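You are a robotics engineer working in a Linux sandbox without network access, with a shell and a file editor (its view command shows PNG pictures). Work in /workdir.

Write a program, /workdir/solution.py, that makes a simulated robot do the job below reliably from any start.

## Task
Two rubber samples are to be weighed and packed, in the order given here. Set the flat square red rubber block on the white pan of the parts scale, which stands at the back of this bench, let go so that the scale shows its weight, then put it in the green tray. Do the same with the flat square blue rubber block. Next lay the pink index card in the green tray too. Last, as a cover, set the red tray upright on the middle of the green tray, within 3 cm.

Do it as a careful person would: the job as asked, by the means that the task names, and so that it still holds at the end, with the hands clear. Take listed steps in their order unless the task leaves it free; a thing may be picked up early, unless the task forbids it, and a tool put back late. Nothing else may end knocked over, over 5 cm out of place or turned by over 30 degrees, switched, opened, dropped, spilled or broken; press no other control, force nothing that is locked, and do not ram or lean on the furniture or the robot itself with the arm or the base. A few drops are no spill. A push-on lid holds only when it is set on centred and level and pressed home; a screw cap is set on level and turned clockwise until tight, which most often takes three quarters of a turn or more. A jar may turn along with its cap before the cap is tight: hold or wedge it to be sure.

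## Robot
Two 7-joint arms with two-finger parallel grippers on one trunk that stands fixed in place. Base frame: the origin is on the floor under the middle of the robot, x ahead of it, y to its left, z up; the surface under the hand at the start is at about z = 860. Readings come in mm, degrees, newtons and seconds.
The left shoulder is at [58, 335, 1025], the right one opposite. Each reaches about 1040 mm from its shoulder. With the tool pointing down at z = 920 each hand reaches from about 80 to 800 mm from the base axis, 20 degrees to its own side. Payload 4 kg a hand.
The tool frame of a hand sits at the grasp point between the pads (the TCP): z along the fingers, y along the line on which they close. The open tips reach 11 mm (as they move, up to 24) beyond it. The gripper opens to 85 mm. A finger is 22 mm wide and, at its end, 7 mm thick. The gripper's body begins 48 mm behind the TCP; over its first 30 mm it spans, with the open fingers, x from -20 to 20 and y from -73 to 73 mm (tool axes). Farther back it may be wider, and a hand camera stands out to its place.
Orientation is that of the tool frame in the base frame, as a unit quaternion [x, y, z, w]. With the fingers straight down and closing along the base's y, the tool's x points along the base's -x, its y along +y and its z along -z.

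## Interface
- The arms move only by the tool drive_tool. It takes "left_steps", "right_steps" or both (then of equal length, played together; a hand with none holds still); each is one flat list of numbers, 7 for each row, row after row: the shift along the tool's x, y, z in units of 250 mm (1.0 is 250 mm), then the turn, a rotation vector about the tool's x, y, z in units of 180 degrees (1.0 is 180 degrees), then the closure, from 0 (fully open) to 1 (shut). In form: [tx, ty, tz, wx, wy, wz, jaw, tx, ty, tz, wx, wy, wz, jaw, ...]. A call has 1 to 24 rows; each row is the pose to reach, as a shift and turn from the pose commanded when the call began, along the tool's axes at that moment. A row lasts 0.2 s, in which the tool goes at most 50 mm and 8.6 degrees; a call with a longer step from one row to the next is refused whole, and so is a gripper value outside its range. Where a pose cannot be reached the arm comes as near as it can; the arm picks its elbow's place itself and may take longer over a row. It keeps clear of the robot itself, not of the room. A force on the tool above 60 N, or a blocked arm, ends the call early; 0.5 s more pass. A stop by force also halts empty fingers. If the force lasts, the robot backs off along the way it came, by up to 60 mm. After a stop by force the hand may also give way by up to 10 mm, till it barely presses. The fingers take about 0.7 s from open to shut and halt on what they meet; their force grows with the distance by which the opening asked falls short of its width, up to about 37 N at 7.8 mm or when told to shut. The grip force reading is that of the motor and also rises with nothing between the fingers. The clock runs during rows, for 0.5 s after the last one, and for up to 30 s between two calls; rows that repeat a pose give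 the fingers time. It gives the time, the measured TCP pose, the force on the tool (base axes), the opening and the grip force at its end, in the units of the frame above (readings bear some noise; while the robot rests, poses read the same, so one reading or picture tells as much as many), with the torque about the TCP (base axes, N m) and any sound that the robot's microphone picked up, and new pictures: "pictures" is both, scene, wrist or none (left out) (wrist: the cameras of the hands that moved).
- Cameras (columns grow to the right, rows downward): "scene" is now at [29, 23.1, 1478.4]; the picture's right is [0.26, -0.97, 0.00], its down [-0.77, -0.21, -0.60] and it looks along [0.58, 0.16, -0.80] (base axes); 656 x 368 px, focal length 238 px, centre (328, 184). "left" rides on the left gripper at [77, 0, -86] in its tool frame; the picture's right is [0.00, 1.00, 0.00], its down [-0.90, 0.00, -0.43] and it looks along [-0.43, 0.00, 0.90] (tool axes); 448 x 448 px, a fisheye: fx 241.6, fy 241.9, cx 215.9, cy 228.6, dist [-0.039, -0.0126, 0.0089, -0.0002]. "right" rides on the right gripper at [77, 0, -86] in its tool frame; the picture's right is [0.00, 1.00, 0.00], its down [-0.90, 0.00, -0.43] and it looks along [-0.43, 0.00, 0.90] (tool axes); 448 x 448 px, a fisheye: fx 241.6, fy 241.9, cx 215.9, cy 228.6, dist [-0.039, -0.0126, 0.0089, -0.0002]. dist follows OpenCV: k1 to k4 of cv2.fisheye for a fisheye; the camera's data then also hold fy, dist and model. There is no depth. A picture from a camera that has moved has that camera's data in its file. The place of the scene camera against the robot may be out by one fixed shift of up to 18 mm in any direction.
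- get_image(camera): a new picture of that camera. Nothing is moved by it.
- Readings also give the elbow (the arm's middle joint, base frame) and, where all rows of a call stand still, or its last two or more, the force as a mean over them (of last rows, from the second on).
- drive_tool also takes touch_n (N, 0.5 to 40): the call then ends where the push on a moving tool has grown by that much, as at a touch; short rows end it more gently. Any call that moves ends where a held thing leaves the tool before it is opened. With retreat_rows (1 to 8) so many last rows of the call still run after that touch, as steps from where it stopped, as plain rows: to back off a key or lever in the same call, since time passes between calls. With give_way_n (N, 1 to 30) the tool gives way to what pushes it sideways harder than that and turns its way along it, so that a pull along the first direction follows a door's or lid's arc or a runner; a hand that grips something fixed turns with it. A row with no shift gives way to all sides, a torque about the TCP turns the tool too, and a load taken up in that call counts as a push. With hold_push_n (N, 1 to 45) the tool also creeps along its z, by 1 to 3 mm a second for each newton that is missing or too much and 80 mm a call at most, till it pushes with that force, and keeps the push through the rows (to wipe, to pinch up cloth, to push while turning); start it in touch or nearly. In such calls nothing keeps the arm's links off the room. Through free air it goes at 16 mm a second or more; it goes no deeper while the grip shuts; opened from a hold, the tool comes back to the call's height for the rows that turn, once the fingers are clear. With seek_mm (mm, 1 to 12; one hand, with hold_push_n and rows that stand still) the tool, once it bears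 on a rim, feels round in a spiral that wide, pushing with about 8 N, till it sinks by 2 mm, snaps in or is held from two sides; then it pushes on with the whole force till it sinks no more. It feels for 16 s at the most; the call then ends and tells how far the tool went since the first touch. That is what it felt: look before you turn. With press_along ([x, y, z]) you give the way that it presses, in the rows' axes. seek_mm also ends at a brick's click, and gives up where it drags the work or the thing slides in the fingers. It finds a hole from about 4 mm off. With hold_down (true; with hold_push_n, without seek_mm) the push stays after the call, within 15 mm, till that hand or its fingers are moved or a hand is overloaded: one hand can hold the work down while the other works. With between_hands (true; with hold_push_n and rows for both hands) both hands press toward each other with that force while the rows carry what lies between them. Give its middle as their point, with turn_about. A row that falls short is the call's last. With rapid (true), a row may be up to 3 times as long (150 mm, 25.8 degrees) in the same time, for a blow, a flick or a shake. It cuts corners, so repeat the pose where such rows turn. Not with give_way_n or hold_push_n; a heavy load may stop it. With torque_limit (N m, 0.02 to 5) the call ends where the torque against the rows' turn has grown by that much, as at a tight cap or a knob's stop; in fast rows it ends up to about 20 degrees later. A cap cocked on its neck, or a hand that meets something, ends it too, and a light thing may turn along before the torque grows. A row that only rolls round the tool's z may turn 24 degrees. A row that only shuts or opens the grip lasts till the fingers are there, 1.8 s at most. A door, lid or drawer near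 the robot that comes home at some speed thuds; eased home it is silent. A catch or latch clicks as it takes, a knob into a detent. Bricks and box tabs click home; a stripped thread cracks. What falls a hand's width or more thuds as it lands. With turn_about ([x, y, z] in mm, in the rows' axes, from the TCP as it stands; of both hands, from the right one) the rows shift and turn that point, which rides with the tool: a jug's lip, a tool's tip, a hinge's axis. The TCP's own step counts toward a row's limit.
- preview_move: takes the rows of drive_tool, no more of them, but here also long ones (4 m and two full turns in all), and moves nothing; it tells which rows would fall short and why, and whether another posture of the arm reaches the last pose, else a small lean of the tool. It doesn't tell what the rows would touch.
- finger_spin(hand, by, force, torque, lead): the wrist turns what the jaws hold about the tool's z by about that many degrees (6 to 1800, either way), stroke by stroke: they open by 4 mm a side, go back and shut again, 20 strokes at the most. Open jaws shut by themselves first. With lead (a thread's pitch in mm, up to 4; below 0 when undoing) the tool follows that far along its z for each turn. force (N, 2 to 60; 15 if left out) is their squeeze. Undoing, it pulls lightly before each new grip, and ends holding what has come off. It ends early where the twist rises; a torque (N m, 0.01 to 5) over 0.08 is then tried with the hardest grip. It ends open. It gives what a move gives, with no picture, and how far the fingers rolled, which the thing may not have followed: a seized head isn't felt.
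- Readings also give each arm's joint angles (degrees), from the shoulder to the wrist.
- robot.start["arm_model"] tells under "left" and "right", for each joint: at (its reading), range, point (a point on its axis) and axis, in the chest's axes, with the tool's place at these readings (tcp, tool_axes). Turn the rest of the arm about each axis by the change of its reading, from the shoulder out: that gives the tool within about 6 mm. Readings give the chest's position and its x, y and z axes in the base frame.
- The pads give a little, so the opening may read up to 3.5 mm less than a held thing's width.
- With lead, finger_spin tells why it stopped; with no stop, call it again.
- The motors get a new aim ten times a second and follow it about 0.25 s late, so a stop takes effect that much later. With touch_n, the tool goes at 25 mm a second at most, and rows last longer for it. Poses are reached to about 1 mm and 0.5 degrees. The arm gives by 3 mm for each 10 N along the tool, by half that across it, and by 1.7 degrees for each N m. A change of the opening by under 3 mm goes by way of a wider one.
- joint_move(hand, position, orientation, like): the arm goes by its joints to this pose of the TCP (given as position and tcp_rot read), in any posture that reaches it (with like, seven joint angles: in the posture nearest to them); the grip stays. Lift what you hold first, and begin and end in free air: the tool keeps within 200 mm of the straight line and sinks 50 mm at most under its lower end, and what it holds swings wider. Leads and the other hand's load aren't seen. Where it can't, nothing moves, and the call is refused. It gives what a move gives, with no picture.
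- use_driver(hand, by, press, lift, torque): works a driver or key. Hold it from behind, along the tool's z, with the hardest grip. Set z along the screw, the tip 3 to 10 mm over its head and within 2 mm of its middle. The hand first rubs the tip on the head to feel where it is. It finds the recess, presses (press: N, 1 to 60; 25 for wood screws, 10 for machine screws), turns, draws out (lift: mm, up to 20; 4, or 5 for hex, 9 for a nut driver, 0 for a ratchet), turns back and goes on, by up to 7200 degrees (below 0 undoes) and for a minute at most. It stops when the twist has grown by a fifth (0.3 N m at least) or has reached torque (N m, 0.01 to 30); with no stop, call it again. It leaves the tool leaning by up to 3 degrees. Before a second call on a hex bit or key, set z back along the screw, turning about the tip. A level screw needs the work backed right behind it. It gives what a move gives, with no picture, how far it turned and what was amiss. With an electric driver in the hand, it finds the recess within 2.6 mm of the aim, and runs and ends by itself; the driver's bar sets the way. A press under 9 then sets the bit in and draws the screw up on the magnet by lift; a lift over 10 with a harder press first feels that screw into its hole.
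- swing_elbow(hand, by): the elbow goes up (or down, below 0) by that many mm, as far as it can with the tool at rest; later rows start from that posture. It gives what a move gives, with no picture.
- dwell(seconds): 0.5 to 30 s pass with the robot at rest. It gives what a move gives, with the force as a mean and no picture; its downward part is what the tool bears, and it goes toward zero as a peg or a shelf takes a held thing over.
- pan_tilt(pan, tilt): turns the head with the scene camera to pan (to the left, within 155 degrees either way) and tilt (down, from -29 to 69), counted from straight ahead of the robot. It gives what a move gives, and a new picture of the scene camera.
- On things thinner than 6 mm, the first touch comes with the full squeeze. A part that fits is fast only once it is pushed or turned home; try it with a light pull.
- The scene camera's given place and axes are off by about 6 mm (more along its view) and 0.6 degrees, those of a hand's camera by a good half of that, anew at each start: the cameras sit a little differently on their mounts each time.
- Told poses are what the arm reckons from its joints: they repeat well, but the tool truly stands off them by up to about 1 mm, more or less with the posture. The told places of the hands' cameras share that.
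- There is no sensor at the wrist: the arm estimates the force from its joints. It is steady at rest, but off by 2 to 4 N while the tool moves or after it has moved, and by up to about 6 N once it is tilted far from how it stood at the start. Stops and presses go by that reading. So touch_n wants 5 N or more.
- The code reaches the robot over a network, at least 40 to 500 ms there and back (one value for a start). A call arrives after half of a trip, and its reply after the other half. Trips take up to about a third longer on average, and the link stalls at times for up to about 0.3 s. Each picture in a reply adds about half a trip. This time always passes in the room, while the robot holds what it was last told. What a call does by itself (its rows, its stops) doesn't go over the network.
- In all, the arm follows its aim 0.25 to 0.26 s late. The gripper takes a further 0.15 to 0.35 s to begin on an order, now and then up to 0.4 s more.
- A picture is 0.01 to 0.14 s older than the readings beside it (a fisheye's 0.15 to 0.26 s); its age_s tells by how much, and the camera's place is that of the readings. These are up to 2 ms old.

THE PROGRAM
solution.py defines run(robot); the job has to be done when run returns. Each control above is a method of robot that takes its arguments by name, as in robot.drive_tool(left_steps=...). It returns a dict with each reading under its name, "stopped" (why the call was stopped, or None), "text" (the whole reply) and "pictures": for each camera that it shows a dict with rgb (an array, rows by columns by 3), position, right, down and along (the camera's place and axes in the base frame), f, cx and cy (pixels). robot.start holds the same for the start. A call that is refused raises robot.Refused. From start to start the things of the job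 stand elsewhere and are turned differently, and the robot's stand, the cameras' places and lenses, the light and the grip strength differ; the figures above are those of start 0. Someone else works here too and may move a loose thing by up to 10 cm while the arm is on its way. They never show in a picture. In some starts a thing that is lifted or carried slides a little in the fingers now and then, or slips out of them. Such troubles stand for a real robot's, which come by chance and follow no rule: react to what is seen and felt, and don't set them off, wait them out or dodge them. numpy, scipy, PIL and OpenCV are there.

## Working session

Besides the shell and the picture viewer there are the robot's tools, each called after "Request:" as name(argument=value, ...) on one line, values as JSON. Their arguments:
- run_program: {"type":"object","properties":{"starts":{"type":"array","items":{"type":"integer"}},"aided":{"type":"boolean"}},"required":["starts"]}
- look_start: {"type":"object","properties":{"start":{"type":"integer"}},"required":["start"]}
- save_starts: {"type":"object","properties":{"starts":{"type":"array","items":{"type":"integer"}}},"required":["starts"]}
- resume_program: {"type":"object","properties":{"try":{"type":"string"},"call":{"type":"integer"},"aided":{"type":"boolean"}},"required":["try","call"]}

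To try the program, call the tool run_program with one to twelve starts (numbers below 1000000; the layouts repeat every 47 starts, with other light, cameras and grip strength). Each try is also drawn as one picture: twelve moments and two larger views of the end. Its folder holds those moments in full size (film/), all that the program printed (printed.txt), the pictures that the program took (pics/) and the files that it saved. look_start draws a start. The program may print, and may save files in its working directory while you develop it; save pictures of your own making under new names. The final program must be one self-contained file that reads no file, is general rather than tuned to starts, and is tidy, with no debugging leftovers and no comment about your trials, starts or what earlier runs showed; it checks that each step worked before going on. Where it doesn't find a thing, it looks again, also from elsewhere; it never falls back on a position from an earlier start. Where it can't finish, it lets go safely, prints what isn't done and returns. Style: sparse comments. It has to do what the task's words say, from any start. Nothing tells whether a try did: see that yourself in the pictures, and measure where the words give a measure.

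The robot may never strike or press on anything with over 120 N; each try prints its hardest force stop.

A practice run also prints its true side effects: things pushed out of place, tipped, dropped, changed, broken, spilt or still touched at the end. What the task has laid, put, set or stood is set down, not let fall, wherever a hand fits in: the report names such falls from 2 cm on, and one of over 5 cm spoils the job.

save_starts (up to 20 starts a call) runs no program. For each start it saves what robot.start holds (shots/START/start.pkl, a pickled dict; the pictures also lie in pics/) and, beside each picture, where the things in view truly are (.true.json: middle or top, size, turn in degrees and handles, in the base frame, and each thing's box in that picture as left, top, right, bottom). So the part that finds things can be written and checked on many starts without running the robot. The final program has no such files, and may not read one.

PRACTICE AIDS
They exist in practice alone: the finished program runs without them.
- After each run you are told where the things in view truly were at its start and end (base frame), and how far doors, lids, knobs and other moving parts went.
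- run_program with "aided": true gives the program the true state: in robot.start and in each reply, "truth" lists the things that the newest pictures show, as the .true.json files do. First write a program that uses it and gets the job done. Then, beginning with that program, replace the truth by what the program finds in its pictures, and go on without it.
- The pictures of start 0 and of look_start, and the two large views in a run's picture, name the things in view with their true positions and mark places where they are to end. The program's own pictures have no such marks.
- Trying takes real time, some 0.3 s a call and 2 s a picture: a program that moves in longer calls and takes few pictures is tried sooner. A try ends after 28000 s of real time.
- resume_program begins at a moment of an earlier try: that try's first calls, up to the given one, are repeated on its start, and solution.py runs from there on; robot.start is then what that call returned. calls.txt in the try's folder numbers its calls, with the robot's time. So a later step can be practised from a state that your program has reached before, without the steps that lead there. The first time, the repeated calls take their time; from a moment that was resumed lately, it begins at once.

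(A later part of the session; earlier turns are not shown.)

Request:
run_program(starts=[2014,2015,2016,2017,2018,2019,2020,2021,2022,2023,2024])

```text
start 2014: the program ran to its end; ended at 316 s after 188 calls; force stops 0; side effects: none; picture: runs/041_start2014/film.png
truly, at the start (base frame, mm): rubber sample middle [771.0, 97.0, 868.0], turned -10.0 degrees; parts scale pan top [485.0, -255.0, 898.0], turned 180.0 degrees; green parts tray middle [617.0, 58.0, 877.0], turned 37.0 degrees; rubber sample middle [218.0, 298.0, 868.0], turned -86.0 degrees; index card middle [518.0, 233.0, 861.0], turned -67.0 degrees; red parts tray middle [377.0, 16.0, 877.0], turned 88.0 degrees; parts scale power switch middle [358.0, -188.0, 927.0], turned to 44.0 degrees (shut 0.0, open 44.0); parts scale tare button middle [305.0, -189.0, 917.0], slid to -0.0 (shut 0.0, open 3.0); rubber stamp middle [240.0, 100.0, 899.0], turned 180.0 degrees; parts scale hold button middle [252.0, -189.0, 917.0], slid to -0.0 (shut 0.0, open 3.0); nose cone middle [240.0, -82.0, 897.0], turned 177.0 degrees; parts scale load cell middle [485.0, -255.0, 895.0], slid to 0.0 (shut -1.0, open 4.0); servo tester pulse dial middle [693.0, -186.0, 921.0], turned to 0.0 degrees (shut 0.0, open 100.0); parts scale cord middle [295.0, -414.0, 874.0]
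truly, at the end (base frame, mm): parts scale pan top [485.0, -255.0, 898.0], turned 180.0 degrees; green parts tray middle [617.0, 58.0, 877.0], turned 36.0 degrees; red parts tray middle [618.0, 55.0, 912.0], turned 37.0 degrees; parts scale plug middle [285.0, -496.0, 960.0], turned 180.0 degrees; servo middle [760.0, -92.0, 878.0], turned 175.0 degrees; servo middle [840.0, -92.0, 878.0], turned -173.0 degrees; servo tester pulse dial middle [693.0, -186.0, 921.0], turned to 0.0 degrees (shut 0.0, open 100.0); parts scale cord middle [295.0, -414.0, 874.0]; servo middle [920.0, -92.0, 878.0], turned -178.0 degrees; servo tester middle [770.0, -230.0, 920.0], turned 180.0 degrees; parts scale load cell middle [485.0, -255.0, 895.0], slid to -0.0 (shut -1.0, open 4.0)
truly, parts that move: parts scale power switch turns from 0 (shut) to 44 (open) degrees: 44 at the start, 44 to 44 on the way, 44 at the end; parts scale tare button slides from 0 (shut) to 3 (open) mm: -0 at the start, -0 to -0 on the way, -0 at the end; parts scale hold button slides from 0 (shut) to 3 (open) mm: -0 at the start, -0 to -0 on the way, -0 at the end; parts scale load cell slides from -1 (shut) to 4 (open) mm: 0 at the start, 0 to 0.3 on the way, -0 at the end; servo tester pulse dial turns from 0 (shut) to 100 (open) degrees: 0 at the start, 0 to 0 on the way, 0 at the end; servo tester power switch turns from 0 (shut) to 44 (open) degrees: -0 at the start, -0 to -0 on the way, -0 at the end; hardness tester zero button slides from 0 (shut) to 3 (open) mm: -0 at the start, -0 to -0 on the way, -0 at the end; hardness tester ram slides from 0 (shut) to 46 (open) mm: 0 at the start, 0 to 0 on the way, 0 at the end
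Done.

start 2015: the program ran to its end; ended at 397 s after 219 calls; force stops 0; side effects: none; picture: runs/041_start2015/film.png
truly, at the start (base frame, mm): rubber sample middle [570.0, 202.0, 868.0], turned -133.0 degrees; parts scale pan top [485.0, -255.0, 898.0], turned 180.0 degrees; green parts tray middle [749.0, 91.0, 877.0], turned -111.0 degrees; rubber sample middle [193.0, 170.0, 868.0], turned 19.0 degrees; index card middle [387.0, 153.0, 861.0], turned -101.0 degrees; red parts tray middle [413.0, 4.0, 877.0], turned -77.0 degrees; parts scale power switch middle [358.0, -188.0, 927.0], turned to 44.0 degrees (shut 0.0, open 44.0); parts scale tare button middle [305.0, -189.0, 917.0], slid to -0.0 (shut 0.0, open 3.0); parts scale load cell middle [485.0, -255.0, 895.0], slid to 0.0 (shut -1.0, open 4.0); parts scale hold button middle [252.0, -189.0, 917.0], slid to -0.0 (shut 0.0, open 3.0); nose cone middle [240.0, -72.0, 897.0], turned 177.0 degrees; servo tester pulse dial middle [693.0, -186.0, 921.0], turned to 0.0 degrees (shut 0.0, open 100.0); rubber stamp middle [240.0, 100.0, 899.0], turned 180.0 degrees; parts scale cord middle [295.0, -414.0, 874.0]; servo tester power switch middle [773.0, -180.0, 920.0], turned to -0.0 degrees (shut 0.0, open 44.0); servo tester middle [770.0, -230.0, 920.0], turned 180.0 degrees
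truly, at the end (base frame, mm): parts scale pan top [485.0, -255.0, 898.0], turned 180.0 degrees; green parts tray middle [747.0, 92.0, 877.0], turned -110.0 degrees; red parts tray middle [747.0, 91.0, 912.0], turned -110.0 degrees; parts scale plug middle [285.0, -496.0, 960.0], turned 180.0 degrees; servo middle [760.0, -82.0, 878.0], turned 175.0 degrees; servo middle [840.0, -82.0, 878.0], turned -173.0 degrees; servo tester pulse dial middle [693.0, -186.0, 921.0], turned to 0.0 degrees (shut 0.0, open 100.0); servo middle [920.0, -82.0, 878.0], turned -178.0 degrees; parts scale cord middle [295.0, -414.0, 874.0]; servo tester middle [770.0, -230.0, 920.0], turned 180.0 degrees
truly, parts that move: parts scale power switch turns from 0 (shut) to 44 (open) degrees: 44 at the start, 44 to 44 on the way, 44 at the end; parts scale tare button slides from 0 (shut) to 3 (open) mm: -0 at the start, -0 to -0 on the way, -0 at the end; parts scale load cell slides from -1 (shut) to 4 (open) mm: 0 at the start, 0 to 0.2 on the way, -0 at the end; parts scale hold button slides from 0 (shut) to 3 (open) mm: -0 at the start, -0 to -0 on the way, -0 at the end; servo tester pulse dial turns from 0 (shut) to 100 (open) degrees: 0 at the start, 0 to 0 on the way, 0 at the end; servo tester power switch turns from 0 (shut) to 44 (open) degrees: -0 at the start, -0 to -0 on the way, -0 at the end; hardness tester zero button slides from 0 (shut) to 3 (open) mm: -0 at the start, -0 to -0 on the way, -0 at the end; hardness tester ram slides from 0 (shut) to 46 (open) mm: 0 at the start, 0 to 0 on the way, 0 at the end
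Setback: the index card slipped out of the fingers.
Done.

start 2016: the program ran to its end; ended at 421 s after 207 calls; force stops 0; side effects: none; picture: runs/041_start2016/film.png
truly, at the start (base frame, mm): rubber sample middle [945.0, 51.0, 868.0], turned -86.0 degrees; parts scale pan top [535.0, -305.0, 898.0], turned 180.0 degrees; green parts tray middle [700.0, 80.0, 877.0], turned 101.0 degrees; rubber sample middle [290.0, 181.0, 868.0], turned 11.0 degrees; index card middle [492.0, 164.0, 861.0], turned 69.0 degrees; red parts tray middle [516.0, -61.0, 877.0], turned -110.0 degrees; parts scale power switch middle [408.0, -238.0, 927.0], turned to 44.0 degrees (shut 0.0, open 44.0); parts scale tare button middle [355.0, -239.0, 917.0], slid to -0.0 (shut 0.0, open 3.0); parts scale hold button middle [302.0, -239.0, 917.0], slid to -0.0 (shut 0.0, open 3.0); rubber stamp middle [290.0, 50.0, 899.0], turned 180.0 degrees; nose cone middle [290.0, -138.0, 897.0], turned 177.0 degrees; parts scale load cell middle [535.0, -305.0, 895.0], slid to 0.0 (shut -1.0, open 4.0); parts scale cord middle [345.0, -464.0, 874.0]
truly, at the end (base frame, mm): parts scale pan top [535.0, -305.0, 898.0], turned 180.0 degrees; green parts tray middle [700.0, 80.0, 877.0], turned 101.0 degrees; red parts tray middle [701.0, 78.0, 912.0], turned -79.0 degrees; parts scale plug middle [335.0, -546.0, 960.0], turned 180.0 degrees; servo middle [810.0, -148.0, 878.0], turned 175.0 degrees; parts scale cord middle [345.0, -464.0, 874.0]; servo tester pulse dial middle [743.0, -236.0, 921.0], turned to 0.0 degrees (shut 0.0, open 100.0); servo middle [890.0, -148.0, 878.0], turned -173.0 degrees; rubber stamp middle [290.0, 50.0, 899.0], turned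 180.0 degrees; parts scale power switch middle [408.0, -238.0, 927.0], turned to 44.0 degrees (shut 0.0, open 44.0); parts scale load cell middle [535.0, -305.0, 895.0], slid to -0.0 (shut -1.0, open 4.0); servo tester middle [820.0, -280.0, 920.0], turned 180.0 degrees; servo middle [970.0, -148.0, 878.0], turned -178.0 degrees; parts scale hold button middle [302.0, -239.0, 917.0], slid to -0.0 (shut 0.0, open 3.0); parts scale tare button middle [355.0, -239.0, 917.0], slid to -0.0 (shut 0.0, open 3.0)
truly, parts that move: parts scale power switch turns from 0 (shut) to 44 (open) degrees: 44 at the start, 44 to 44 on the way, 44 at the end; parts scale tare button slides from 0 (shut) to 3 (open) mm: -0 at the start, -0 to -0 on the way, -0 at the end; parts scale hold button slides from 0 (shut) to 3 (open) mm: -0 at the start, -0 to -0 on the way, -0 at the end; parts scale load cell slides from -1 (shut) to 4 (open) mm: 0 at the start, 0 to 0.3 on the way, -0 at the end; servo tester pulse dial turns from 0 (shut) to 100 (open) degrees: 0 at the start, 0 to 0 on the way, 0 at the end; servo tester power switch turns from 0 (shut) to 44 (open) degrees: -0 at the start, -0 to -0 on the way, -0 at the end; hardness tester zero button slides from 0 (shut) to 3 (open) mm: -0 at the start, -0 to -0 on the way, -0 at the end; hardness tester ram slides from 0 (shut) to 46 (open) mm: 0 at the start, 0 to 0 on the way, 0 at the end
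Setback: the red block slipped out of the fingers.
Done.

start 2017: the program ran to its end; ended at 331 s after 183 calls; force stops 0; side effects: none; picture: runs/041_start2017/film.png
truly, at the start (base frame, mm): rubber sample middle [635.0, 164.0, 868.0], turned -22.0 degrees; parts scale pan top [535.0, -305.0, 898.0], turned 180.0 degrees; green parts tray middle [683.0, 4.0, 877.0], turned -67.0 degrees; rubber sample middle [303.0, 222.0, 868.0], turned -115.0 degrees; index card middle [502.0, 168.0, 861.0], turned -161.0 degrees; red parts tray middle [503.0, -122.0, 877.0], turned 174.0 degrees; parts scale power switch middle [408.0, -238.0, 927.0], turned to 44.0 degrees (shut 0.0, open 44.0); parts scale tare button middle [355.0, -239.0, 917.0], slid to -0.0 (shut 0.0, open 3.0); parts scale hold button middle [302.0, -239.0, 917.0], slid to -0.0 (shut 0.0, open 3.0); nose cone middle [322.0, -90.0, 897.0], turned 177.0 degrees; parts scale load cell middle [535.0, -305.0, 895.0], slid to 0.0 (shut -1.0, open 4.0); rubber stamp middle [290.0, 50.0, 899.0], turned 180.0 degrees; parts scale cord middle [345.0, -464.0, 874.0]; servo tester pulse dial middle [743.0, -236.0, 921.0], turned to 0.0 degrees (shut 0.0, open 100.0); parts scale plug middle [335.0, -546.0, 960.0], turned 180.0 degrees; servo tester middle [820.0, -280.0, 920.0], turned 180.0 degrees
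truly, at the end (base frame, mm): parts scale pan top [535.0, -305.0, 898.0], turned 180.0 degrees; green parts tray middle [684.0, 3.0, 877.0], turned -67.0 degrees; red parts tray middle [684.0, 2.0, 912.0], turned 113.0 degrees; parts scale plug middle [335.0, -546.0, 960.0], turned 180.0 degrees; servo tester pulse dial middle [743.0, -236.0, 921.0], turned to 0.0 degrees (shut 0.0, open 100.0); servo middle [842.0, -100.0, 878.0], turned 175.0 degrees; parts scale power switch middle [408.0, -238.0, 927.0], turned to 44.0 degrees (shut 0.0, open 44.0); parts scale cord middle [345.0, -464.0, 874.0]; parts scale load cell middle [535.0, -305.0, 895.0], slid to -0.0 (shut -1.0, open 4.0); servo middle [922.0, -100.0, 878.0], turned -173.0 degrees; servo tester middle [820.0, -280.0, 920.0], turned 180.0 degrees; nose cone middle [322.0, -90.0, 897.0], turned 177.0 degrees; parts scale tare button middle [355.0, -239.0, 917.0], slid to -0.0 (shut 0.0, open 3.0); rubber stamp middle [290.0, 50.0, 899.0], turned 180.0 degrees; parts scale hold button middle [302.0, -239.0, 917.0], slid to -0.0 (shut 0.0, open 3.0); servo middle [1002.0, -100.0, 878.0], turned -178.0 degrees
truly, parts that move: parts scale power switch turns from 0 (shut) to 44 (open) degrees: 44 at the start, 44 to 44 on the way, 44 at the end; parts scale tare button slides from 0 (shut) to 3 (open) mm: -0 at the start, -0 to -0 on the way, -0 at the end; parts scale hold button slides from 0 (shut) to 3 (open) mm: -0 at the start, -0 to -0 on the way, -0 at the end; parts scale load cell slides from -1 (shut) to 4 (open) mm: 0 at the start, 0 to 0.2 on the way, -0 at the end; servo tester pulse dial turns from 0 (shut) to 100 (open) degrees: 0 at the start, 0 to 0 on the way, 0 at the end; servo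 tester power switch turns from 0 (shut) to 44 (open) degrees: -0 at the start, -0 to -0 on the way, -0 at the end; preparation bench spare motor drawer slides from 0 (shut) to 328 (open) mm: 0 at the start, 0 to 0 on the way, 0 at the end; preparation bench coax adapter drawer slides from 0 (shut) to 328 (open) mm: 0 at the start, 0 to 0 on the way, 0 at the end
Done.

start 2018: the program ran to its end; ended at 350 s after 207 calls; force stops 0; side effects: none; picture: runs/041_start2018/film.png
truly, at the start (base frame, mm): rubber sample middle [973.0, 190.0, 868.0], turned 34.0 degrees; parts scale pan top [535.0, -305.0, 898.0], turned -180.0 degrees; green parts tray middle [626.0, 99.0, 877.0], turned 163.0 degrees; rubber sample middle [370.0, 153.0, 868.0], turned 25.0 degrees; index card middle [500.0, 237.0, 861.0], turned -180.0 degrees; red parts tray middle [577.0, -96.0, 877.0], turned -9.0 degrees; parts scale power switch middle [408.0, -238.0, 927.0], turned to 44.0 degrees (shut 0.0, open 44.0); parts scale tare button middle [355.0, -239.0, 917.0], slid to -0.0 (shut 0.0, open 3.0); parts scale hold button middle [302.0, -239.0, 917.0], slid to -0.0 (shut 0.0, open 3.0); parts scale load cell middle [535.0, -305.0, 895.0], slid to 0.0 (shut -1.0, open 4.0); nose cone middle [290.0, -23.0, 897.0], turned 177.0 degrees; rubber stamp middle [290.0, 50.0, 899.0], turned -180.0 degrees; servo tester pulse dial middle [743.0, -236.0, 921.0], turned to 0.0 degrees (shut 0.0, open 100.0); parts scale cord middle [346.0, -464.0, 874.0]; parts scale plug middle [335.0, -546.0, 960.0], turned 180.0 degrees; servo tester middle [820.0, -280.0, 920.0], turned 180.0 degrees
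truly, at the end (base frame, mm): parts scale pan top [535.0, -305.0, 898.0], turned -180.0 degrees; green parts tray middle [627.0, 99.0, 877.0], turned 163.0 degrees; red parts tray middle [627.0, 99.0, 912.0], turned -17.0 degrees; parts scale plug middle [335.0, -546.0, 960.0], turned 180.0 degrees; servo middle [810.0, -33.0, 878.0], turned 175.0 degrees; parts scale cord middle [346.0, -464.0, 874.0]; servo middle [890.0, -33.0, 878.0], turned -173.0 degrees; rubber stamp middle [290.0, 50.0, 899.0], turned -180.0 degrees; servo middle [970.0, -33.0, 878.0], turned -178.0 degrees; servo tester pulse dial middle [743.0, -236.0, 921.0], turned to 0.0 degrees (shut 0.0, open 100.0); nose cone middle [290.0, -23.0, 897.0], turned 177.0 degrees; parts scale hold button middle [302.0, -239.0, 917.0], slid to -0.0 (shut 0.0, open 3.0); parts scale tare button middle [355.0, -239.0, 917.0], slid to -0.0 (shut 0.0, open 3.0)
truly, parts that move: parts scale power switch turns from 0 (shut) to 44 (open) degrees: 44 at the start, 44 to 44 on the way, 44 at the end; parts scale tare button slides from 0 (shut) to 3 (open) mm: -0 at the start, -0 to -0 on the way, -0 at the end; parts scale hold button slides from 0 (shut) to 3 (open) mm: -0 at the start, -0 to -0 on the way, -0 at the end; parts scale load cell slides from -1 (shut) to 4 (open) mm: 0 at the start, 0 to 0.4 on the way, -0 at the end; servo tester pulse dial turns from 0 (shut) to 100 (open) degrees: 0 at the start, 0 to 0 on the way, 0 at the end; servo tester power switch turns from 0 (shut) to 44 (open) degrees: -0 at the start, -0 to -0 on the way, -0 at the end; hardness tester zero button slides from 0 (shut) to 3 (open) mm: -0 at the start, -0 to -0 on the way, -0 at the end
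Setback: the blue block slipped out of the fingers.
Setback: the index card slipped out of the fingers.
Done.

start 2019: the program ran to its end; ended at 304 s after 180 calls; force stops 0; side effects: none; picture: runs/041_start2019/film.png
truly, at the start (base frame, mm): rubber sample middle [906.0, 48.0, 868.0], turned 69.0 degrees; parts scale pan top [535.0, -305.0, 898.0], turned -180.0 degrees; green parts tray middle [665.0, 38.0, 877.0], turned 159.0 degrees; rubber sample middle [328.0, 146.0, 868.0], turned 172.0 degrees; index card middle [497.0, 217.0, 861.0], turned 150.0 degrees; red parts tray middle [429.0, -69.0, 877.0], turned -98.0 degrees; parts scale power switch middle [408.0, -238.0, 927.0], turned to 44.0 degrees (shut 0.0, open 44.0); parts scale tare button middle [355.0, -239.0, 917.0], slid to -0.0 (shut 0.0, open 3.0); parts scale hold button middle [302.0, -239.0, 917.0], slid to -0.0 (shut 0.0, open 3.0); nose cone middle [290.0, -138.0, 897.0], turned 177.0 degrees; parts scale load cell middle [535.0, -305.0, 895.0], slid to 0.0 (shut -1.0, open 4.0); rubber stamp middle [290.0, 50.0, 899.0], turned -180.0 degrees; parts scale cord middle [346.0, -464.0, 874.0]; parts scale plug middle [335.0, -546.0, 960.0], turned 180.0 degrees; servo tester pulse dial middle [743.0, -236.0, 921.0], turned to 0.0 degrees (shut 0.0, open 100.0); servo tester middle [820.0, -280.0, 920.0], turned 180.0 degrees
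truly, at the end (base frame, mm): parts scale pan top [535.0, -305.0, 898.0], turned -180.0 degrees; green parts tray middle [666.0, 37.0, 877.0], turned 159.0 degrees; red parts tray middle [666.0, 38.0, 912.0], turned -21.0 degrees; parts scale plug middle [335.0, -546.0, 960.0], turned 180.0 degrees; servo middle [810.0, -148.0, 878.0], turned 175.0 degrees; parts scale cord middle [346.0, -464.0, 874.0]; servo tester pulse dial middle [743.0, -236.0, 921.0], turned to 0.0 degrees (shut 0.0, open 100.0); servo middle [890.0, -148.0, 878.0], turned -173.0 degrees; servo middle [970.0, -148.0, 878.0], turned -178.0 degrees; servo tester middle [820.0, -280.0, 920.0], turned 180.0 degrees; rubber stamp middle [290.0, 50.0, 899.0], turned -180.0 degrees; parts scale hold button middle [302.0, -239.0, 917.0], slid to -0.0 (shut 0.0, open 3.0); parts scale tare button middle [355.0, -239.0, 917.0], slid to -0.0 (shut 0.0, open 3.0)
truly, parts that move: parts scale power switch turns from 0 (shut) to 44 (open) degrees: 44 at the start, 44 to 44 on the way, 44 at the end; parts scale tare button slides from 0 (shut) to 3 (open) mm: -0 at the start, -0 to -0 on the way, -0 at the end; parts scale hold button slides from 0 (shut) to 3 (open) mm: -0 at the start, -0 to -0 on the way, -0 at the end; parts scale load cell slides from -1 (shut) to 4 (open) mm: 0 at the start, 0 to 0.2 on the way, -0 at the end; servo tester pulse dial turns from 0 (shut) to 100 (open) degrees: 0 at the start, 0 to 0 on the way, 0 at the end; servo tester power switch turns from 0 (shut) to 44 (open) degrees: -0 at the start, -0 to -0 on the way, -0 at the end; hardness tester zero button slides from 0 (shut) to 3 (open) mm: -0 at the start, -0 to -0 on the way, -0 at the end; hardness tester ram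 slides from 0 (shut) to 46 (open) mm: 0 at the start, 0 to 0 on the way, 0 at the end
Done.

start 2020: the program ran to its end; ended at 335 s after 182 calls; force stops 0; side effects: none; picture: runs/041_start2020/film.png
truly, at the start (base frame, mm): rubber sample middle [646.0, 113.0, 868.0], turned -39.0 degrees; parts scale pan top [535.0, -205.0, 898.0], turned 180.0 degrees; green parts tray middle [724.0, 285.0, 877.0], turned 7.0 degrees; rubber sample middle [303.0, 281.0, 868.0], turned -144.0 degrees; index card middle [444.0, 283.0, 861.0], turned -86.0 degrees; red parts tray middle [505.0, 103.0, 877.0], turned 149.0 degrees; parts scale power switch middle [408.0, -138.0, 927.0], turned to 44.0 degrees (shut 0.0, open 44.0); parts scale tare button middle [355.0, -139.0, 917.0], slid to -0.0 (shut 0.0, open 3.0); parts scale hold button middle [302.0, -139.0, 917.0], slid to -0.0 (shut 0.0, open 3.0); parts scale load cell middle [535.0, -205.0, 895.0], slid to 0.0 (shut -1.0, open 4.0); nose cone middle [339.0, 10.0, 897.0], turned 177.0 degrees; parts scale cord middle [345.0, -364.0, 874.0]; servo tester pulse dial middle [743.0, -136.0, 921.0], turned to 0.0 degrees (shut 0.0, open 100.0); rubber stamp middle [290.0, 150.0, 899.0], turned 180.0 degrees; parts scale plug middle [335.0, -446.0, 960.0], turned 180.0 degrees; servo tester middle [820.0, -180.0, 920.0], turned 180.0 degrees
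truly, at the end (base frame, mm): parts scale pan top [535.0, -205.0, 898.0], turned 180.0 degrees; green parts tray middle [724.0, 285.0, 877.0], turned 7.0 degrees; red parts tray middle [726.0, 285.0, 912.0], turned -173.0 degrees; parts scale plug middle [335.0, -446.0, 960.0], turned 180.0 degrees; parts scale cord middle [345.0, -364.0, 874.0]; servo middle [859.0, 0.0, 878.0], turned 175.0 degrees
truly, parts that move: parts scale power switch turns from 0 (shut) to 44 (open) degrees: 44 at the start, 44 to 44 on the way, 44 at the end; parts scale tare button slides from 0 (shut) to 3 (open) mm: -0 at the start, -0 to -0 on the way, -0 at the end; parts scale hold button slides from 0 (shut) to 3 (open) mm: -0 at the start, -0 to -0 on the way, -0 at the end; parts scale load cell slides from -1 (shut) to 4 (open) mm: 0 at the start, 0 to 0.3 on the way, -0 at the end; servo tester pulse dial turns from 0 (shut) to 100 (open) degrees: 0 at the start, 0 to 0 on the way, 0 at the end; preparation bench spare motor drawer slides from 0 (shut) to 328 (open) mm: 0 at the start, 0 to 0 on the way, 0 at the end; servo tester power switch turns from 0 (shut) to 44 (open) degrees: -0 at the start, -0 to -0 on the way, -0 at the end; servo tester pointer turns from -50 (shut) to 50 (open) degrees: 0 at the start, 0 to 0 on the way, 0 at the end
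Done.

start 2021: the program ran to its end; ended at 374 s after 216 calls; force stops 0; side effects: none; picture: runs/041_start2021/film.png
truly, at the start (base frame, mm): rubber sample middle [976.0, 216.0, 868.0], turned 55.0 degrees; parts scale pan top [535.0, -255.0, 898.0], turned 180.0 degrees; green parts tray middle [649.0, 95.0, 877.0], turned 3.0 degrees; rubber sample middle [400.0, 292.0, 868.0], turned 9.0 degrees; index card middle [554.0, 255.0, 861.0], turned -8.0 degrees; red parts tray middle [493.0, -74.0, 877.0], turned -88.0 degrees; parts scale power switch middle [408.0, -188.0, 927.0], turned to 44.0 degrees (shut 0.0, open 44.0); parts scale tare button middle [355.0, -189.0, 917.0], slid to -0.0 (shut 0.0, open 3.0); parts scale hold button middle [302.0, -189.0, 917.0], slid to -0.0 (shut 0.0, open 3.0); parts scale load cell middle [535.0, -255.0, 895.0], slid to 0.0 (shut -1.0, open 4.0); nose cone middle [290.0, 0.0, 897.0], turned 177.0 degrees; rubber stamp middle [290.0, 100.0, 899.0], turned 180.0 degrees; servo tester pulse dial middle [743.0, -186.0, 921.0], turned to 0.0 degrees (shut 0.0, open 100.0); parts scale cord middle [345.0, -414.0, 874.0]; parts scale plug middle [335.0, -496.0, 960.0], turned 180.0 degrees; servo tester power switch middle [823.0, -180.0, 920.0], turned to -0.0 degrees (shut 0.0, open 44.0)
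truly, at the end (base frame, mm): parts scale pan top [535.0, -255.0, 898.0], turned 180.0 degrees; green parts tray middle [650.0, 95.0, 877.0], turned 3.0 degrees; red parts tray middle [650.0, 96.0, 912.0], turned 3.0 degrees; parts scale plug middle [335.0, -496.0, 960.0], turned 180.0 degrees; servo middle [810.0, -10.0, 878.0], turned 175.0 degrees; servo tester pulse dial middle [743.0, -186.0, 921.0], turned to 0.0 degrees (shut 0.0, open 100.0); servo middle [890.0, -10.0, 878.0], turned -173.0 degrees; servo tester power switch middle [823.0, -180.0, 920.0], turned to -0.0 degrees (shut 0.0, open 44.0); servo tester middle [820.0, -230.0, 920.0], turned 180.0 degrees; parts scale load cell middle [535.0, -255.0, 895.0], slid to -0.0 (shut -1.0, open 4.0); parts scale power switch middle [408.0, -188.0, 927.0], turned to 44.0 degrees (shut 0.0, open 44.0); parts scale cord middle [345.0, -414.0, 874.0]; servo middle [970.0, -10.0, 878.0], turned -178.0 degrees; parts scale tare button middle [355.0, -189.0, 917.0], slid to -0.0 (shut 0.0, open 3.0); nose cone middle [290.0, 0.0, 897.0], turned 177.0 degrees; rubber stamp middle [290.0, 100.0, 899.0], turned 180.0 degrees
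truly, parts that move: parts scale power switch turns from 0 (shut) to 44 (open) degrees: 44 at the start, 44 to 44 on the way, 44 at the end; parts scale tare button slides from 0 (shut) to 3 (open) mm: -0 at the start, -0 to -0 on the way, -0 at the end; parts scale hold button slides from 0 (shut) to 3 (open) mm: -0 at the start, -0 to -0 on the way, -0 at the end; parts scale load cell slides from -1 (shut) to 4 (open) mm: 0 at the start, 0 to 0.7 on the way, -0 at the end; servo tester pulse dial turns from 0 (shut) to 100 (open) degrees: 0 at the start, 0 to 0 on the way, 0 at the end; servo tester power switch turns from 0 (shut) to 44 (open) degrees: -0 at the start, -0 to -0 on the way, -0 at the end; hardness tester zero button slides from 0 (shut) to 3 (open) mm: -0 at the start, -0 to -0 on the way, -0 at the end; servo tester pointer turns from -50 (shut) to 50 (open) degrees: 0 at the start, 0 to 0 on the way, 0 at the end
Done.

start 2022: the program ran to its end; ended at 333 s after 190 calls; force stops 0; side effects: none; picture: runs/041_start2022/film.png
truly, at the start (base frame, mm): rubber sample middle [748.0, 263.0, 868.0], turned -13.0 degrees; parts scale pan top [485.0, -255.0, 898.0], turned 180.0 degrees; green parts tray middle [660.0, 108.0, 877.0], turned -107.0 degrees; rubber sample middle [295.0, 196.0, 868.0], turned -47.0 degrees; index card middle [491.0, 251.0, 861.0], turned -155.0 degrees; red parts tray middle [448.0, 31.0, 877.0], turned -16.0 degrees; parts scale power switch middle [358.0, -188.0, 927.0], turned to 44.0 degrees (shut 0.0, open 44.0); parts scale tare button middle [305.0, -189.0, 917.0], slid to -0.0 (shut 0.0, open 3.0); parts scale load cell middle [485.0, -255.0, 895.0], slid to 0.0 (shut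 -1.0, open 4.0); parts scale hold button middle [252.0, -189.0, 917.0], slid to -0.0 (shut 0.0, open 3.0); nose cone middle [293.0, -40.0, 897.0], turned 177.0 degrees; rubber stamp middle [240.0, 100.0, 899.0], turned 180.0 degrees; servo tester pulse dial middle [693.0, -186.0, 921.0], turned to 0.0 degrees (shut 0.0, open 100.0); parts scale cord middle [295.0, -414.0, 874.0]; parts scale plug middle [285.0, -496.0, 960.0], turned 180.0 degrees; servo tester middle [770.0, -230.0, 920.0], turned 180.0 degrees
truly, at the end (base frame, mm): parts scale pan top [485.0, -255.0, 898.0], turned 180.0 degrees; green parts tray middle [661.0, 108.0, 877.0], turned -107.0 degrees; red parts tray middle [661.0, 108.0, 912.0], turned 73.0 degrees; parts scale plug middle [285.0, -496.0, 960.0], turned 180.0 degrees; servo middle [813.0, -50.0, 878.0], turned 175.0 degrees; servo tester pulse dial middle [693.0, -186.0, 921.0], turned to 0.0 degrees (shut 0.0, open 100.0); parts scale cord middle [295.0, -414.0, 874.0]; servo tester power switch middle [773.0, -180.0, 920.0], turned to -0.0 degrees (shut 0.0, open 44.0); servo middle [893.0, -50.0, 878.0], turned -173.0 degrees; nose cone middle [293.0, -40.0, 897.0], turned 177.0 degrees; rubber stamp middle [240.0, 100.0, 899.0], turned 180.0 degrees; parts scale power switch middle [358.0, -188.0, 927.0], turned to 44.0 degrees (shut 0.0, open 44.0); servo tester middle [770.0, -230.0, 920.0], turned 180.0 degrees; parts scale load cell middle [485.0, -255.0, 895.0], slid to -0.0 (shut -1.0, open 4.0)
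truly, parts that move: parts scale power switch turns from 0 (shut) to 44 (open) degrees: 44 at the start, 44 to 44 on the way, 44 at the end; parts scale tare button slides from 0 (shut) to 3 (open) mm: -0 at the start, -0 to -0 on the way, -0 at the end; parts scale load cell slides from -1 (shut) to 4 (open) mm: 0 at the start, 0 to 0.2 on the way, -0 at the end; parts scale hold button slides from 0 (shut) to 3 (open) mm: -0 at the start, -0 to -0 on the way, -0 at the end; servo tester pulse dial turns from 0 (shut) to 100 (open) degrees: 0 at the start, 0 to 0 on the way, 0 at the end; servo tester power switch turns from 0 (shut) to 44 (open) degrees: -0 at the start, -0 to -0 on the way, -0 at the end; hardness tester zero button slides from 0 (shut) to 3 (open) mm: -0 at the start, -0 to -0 on the way, -0 at the end; hardness tester ram slides from 0 (shut) to 46 (open) mm: 0 at the start, 0 to 0 on the way, 0 at the end
Done.

start 2023: the program ran to its end; ended at 326 s after 180 calls; force stops 0; side effects: none; picture: runs/041_start2023/film.png
truly, at the start (base frame, mm): rubber sample middle [913.0, 205.0, 868.0], turned -6.0 degrees; parts scale pan top [485.0, -255.0, 898.0], turned 180.0 degrees; green parts tray middle [615.0, 130.0, 877.0], turned -62.0 degrees; rubber sample middle [375.0, 86.0, 868.0], turned 128.0 degrees; index card middle [392.0, 267.0, 861.0], turned -70.0 degrees; red parts tray middle [337.0, -69.0, 877.0], turned 107.0 degrees; parts scale power switch middle [358.0, -188.0, 927.0], turned to 44.0 degrees (shut 0.0, open 44.0); parts scale tare button middle [305.0, -189.0, 917.0], slid to -0.0 (shut 0.0, open 3.0); parts scale load cell middle [485.0, -255.0, 895.0], slid to 0.0 (shut -1.0, open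 4.0); parts scale hold button middle [252.0, -189.0, 917.0], slid to -0.0 (shut 0.0, open 3.0); servo tester pulse dial middle [693.0, -186.0, 921.0], turned to 0.0 degrees (shut 0.0, open 100.0); nose cone middle [193.0, -40.0, 897.0], turned 177.0 degrees; rubber stamp middle [240.0, 100.0, 899.0], turned 180.0 degrees; parts scale cord middle [295.0, -414.0, 874.0]; parts scale plug middle [285.0, -496.0, 960.0], turned 180.0 degrees; servo tester middle [770.0, -230.0, 920.0], turned 180.0 degrees
truly, at the end (base frame, mm): parts scale pan top [485.0, -255.0, 898.0], turned 180.0 degrees; green parts tray middle [615.0, 130.0, 877.0], turned -62.0 degrees; red parts tray middle [616.0, 130.0, 912.0], turned 118.0 degrees; parts scale plug middle [285.0, -496.0, 960.0], turned 180.0 degrees; servo middle [713.0, -50.0, 878.0], turned 175.0 degrees; servo middle [793.0, -50.0, 878.0], turned -173.0 degrees; servo tester pulse dial middle [693.0, -186.0, 921.0], turned to 0.0 degrees (shut 0.0, open 100.0); parts scale cord middle [295.0, -414.0, 874.0]; rubber stamp middle [240.0, 100.0, 899.0], turned 180.0 degrees; parts scale power switch middle [358.0, -188.0, 927.0], turned to 44.0 degrees (shut 0.0, open 44.0); servo middle [873.0, -50.0, 878.0], turned -178.0 degrees; parts scale load cell middle [485.0, -255.0, 895.0], slid to -0.0 (shut -1.0, open 4.0); parts scale tare button middle [305.0, -189.0, 917.0], slid to -0.0 (shut 0.0, open 3.0); servo tester middle [770.0, -230.0, 920.0], turned 180.0 degrees; nose cone middle [193.0, -40.0, 897.0], turned 177.0 degrees
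truly, parts that move: parts scale power switch turns from 0 (shut) to 44 (open) degrees: 44 at the start, 44 to 44 on the way, 44 at the end; parts scale tare button slides from 0 (shut) to 3 (open) mm: -0 at the start, -0 to -0 on the way, -0 at the end; parts scale load cell slides from -1 (shut) to 4 (open) mm: 0 at the start, 0 to 0.2 on the way, -0 at the end; parts scale hold button slides from 0 (shut) to 3 (open) mm: -0 at the start, -0 to -0 on the way, -0 at the end; servo tester pulse dial turns from 0 (shut) to 100 (open) degrees: 0 at the start, 0 to 0 on the way, 0 at the end; servo tester power switch turns from 0 (shut) to 44 (open) degrees: -0 at the start, -0 to -0 on the way, -0 at the end; hardness tester zero button slides from 0 (shut) to 3 (open) mm: -0 at the start, -0 to -0 on the way, -0 at the end; hardness tester ram slides from 0 (shut) to 46 (open) mm: 0 at the start, 0 to 0 on the way, 0 at the end
Done.

start 2024: the program ran to its end; ended at 375 s after 202 calls; force stops 0; side effects: none; picture: runs/041_start2024/film.png
truly, at the start (base frame, mm): rubber sample middle [559.0, 229.0, 868.0], turned -69.0 degrees; parts scale pan top [485.0, -255.0, 898.0], turned 180.0 degrees; green parts tray middle [604.0, 77.0, 877.0], turned -132.0 degrees; rubber sample middle [322.0, 270.0, 868.0], turned -58.0 degrees; index card middle [368.0, 128.0, 861.0], turned -173.0 degrees; red parts tray middle [407.0, -43.0, 877.0], turned -110.0 degrees; parts scale power switch middle [358.0, -188.0, 927.0], turned to 44.0 degrees (shut 0.0, open 44.0); parts scale tare button middle [305.0, -189.0, 917.0], slid to -0.0 (shut 0.0, open 3.0); parts scale load cell middle [485.0, -255.0, 895.0], slid to 0.0 (shut -1.0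, open 4.0); parts scale hold button middle [252.0, -189.0, 917.0], slid to -0.0 (shut 0.0, open 3.0); servo tester pulse dial middle [693.0, -186.0, 921.0], turned to 0.0 degrees (shut 0.0, open 100.0); rubber stamp middle [240.0, 100.0, 899.0], turned 180.0 degrees; nose cone middle [240.0, 27.0, 897.0], turned 177.0 degrees; servo tester power switch middle [773.0, -180.0, 920.0], turned to -0.0 degrees (shut 0.0, open 44.0); servo tester middle [770.0, -230.0, 920.0], turned 180.0 degrees; parts scale cord middle [295.0, -414.0, 874.0]
truly, at the end (base frame, mm): parts scale pan top [485.0, -255.0, 898.0], turned 180.0 degrees; green parts tray middle [604.0, 77.0, 877.0], turned -132.0 degrees; red parts tray middle [606.0, 76.0, 912.0], turned -133.0 degrees; servo middle [760.0, 17.0, 878.0], turned 175.0 degrees; parts scale plug middle [285.0, -496.0, 960.0], turned 180.0 degrees; servo middle [840.0, 17.0, 878.0], turned -173.0 degrees; servo middle [920.0, 17.0, 878.0], turned -178.0 degrees; servo tester pulse dial middle [693.0, -186.0, 921.0], turned to 0.0 degrees (shut 0.0, open 100.0); parts scale cord middle [295.0, -414.0, 874.0]; servo tester middle [770.0, -230.0, 920.0], turned 180.0 degrees
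truly, parts that move: parts scale power switch turns from 0 (shut) to 44 (open) degrees: 44 at the start, 44 to 44 on the way, 44 at the end; parts scale tare button slides from 0 (shut) to 3 (open) mm: -0 at the start, -0 to -0 on the way, -0 at the end; parts scale load cell slides from -1 (shut) to 4 (open) mm: 0 at the start, 0 to 0.3 on the way, 0 at the end; parts scale hold button slides from 0 (shut) to 3 (open) mm: -0 at the start, -0 to -0 on the way, -0 at the end; servo tester pulse dial turns from 0 (shut) to 100 (open) degrees: 0 at the start, 0 to 0 on the way, 0 at the end; servo tester power switch turns from 0 (shut) to 44 (open) degrees: -0 at the start, -0 to -0 on the way, -0 at the end; hardness tester zero button slides from 0 (shut) to 3 (open) mm: -0 at the start, -0 to -0 on the way, -0 at the end; hardness tester ram slides from 0 (shut) to 46 (open) mm: 0 at the start, 0 to 0 on the way, 0 at the end
Setback: the index card slipped out of the fingers.
Done.
```

```bash
cd /workdir && md5sum solution.py && python3 dev/verify.py runs/040_* runs/041_* && ls -la dev/m.png
```

```text
a8dc2d63ed3ca3f9a9a57c2c8f45e220  solution.py
-rw-r--r-- 1 agent agent 1714874 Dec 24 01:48 dev/m.png
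```

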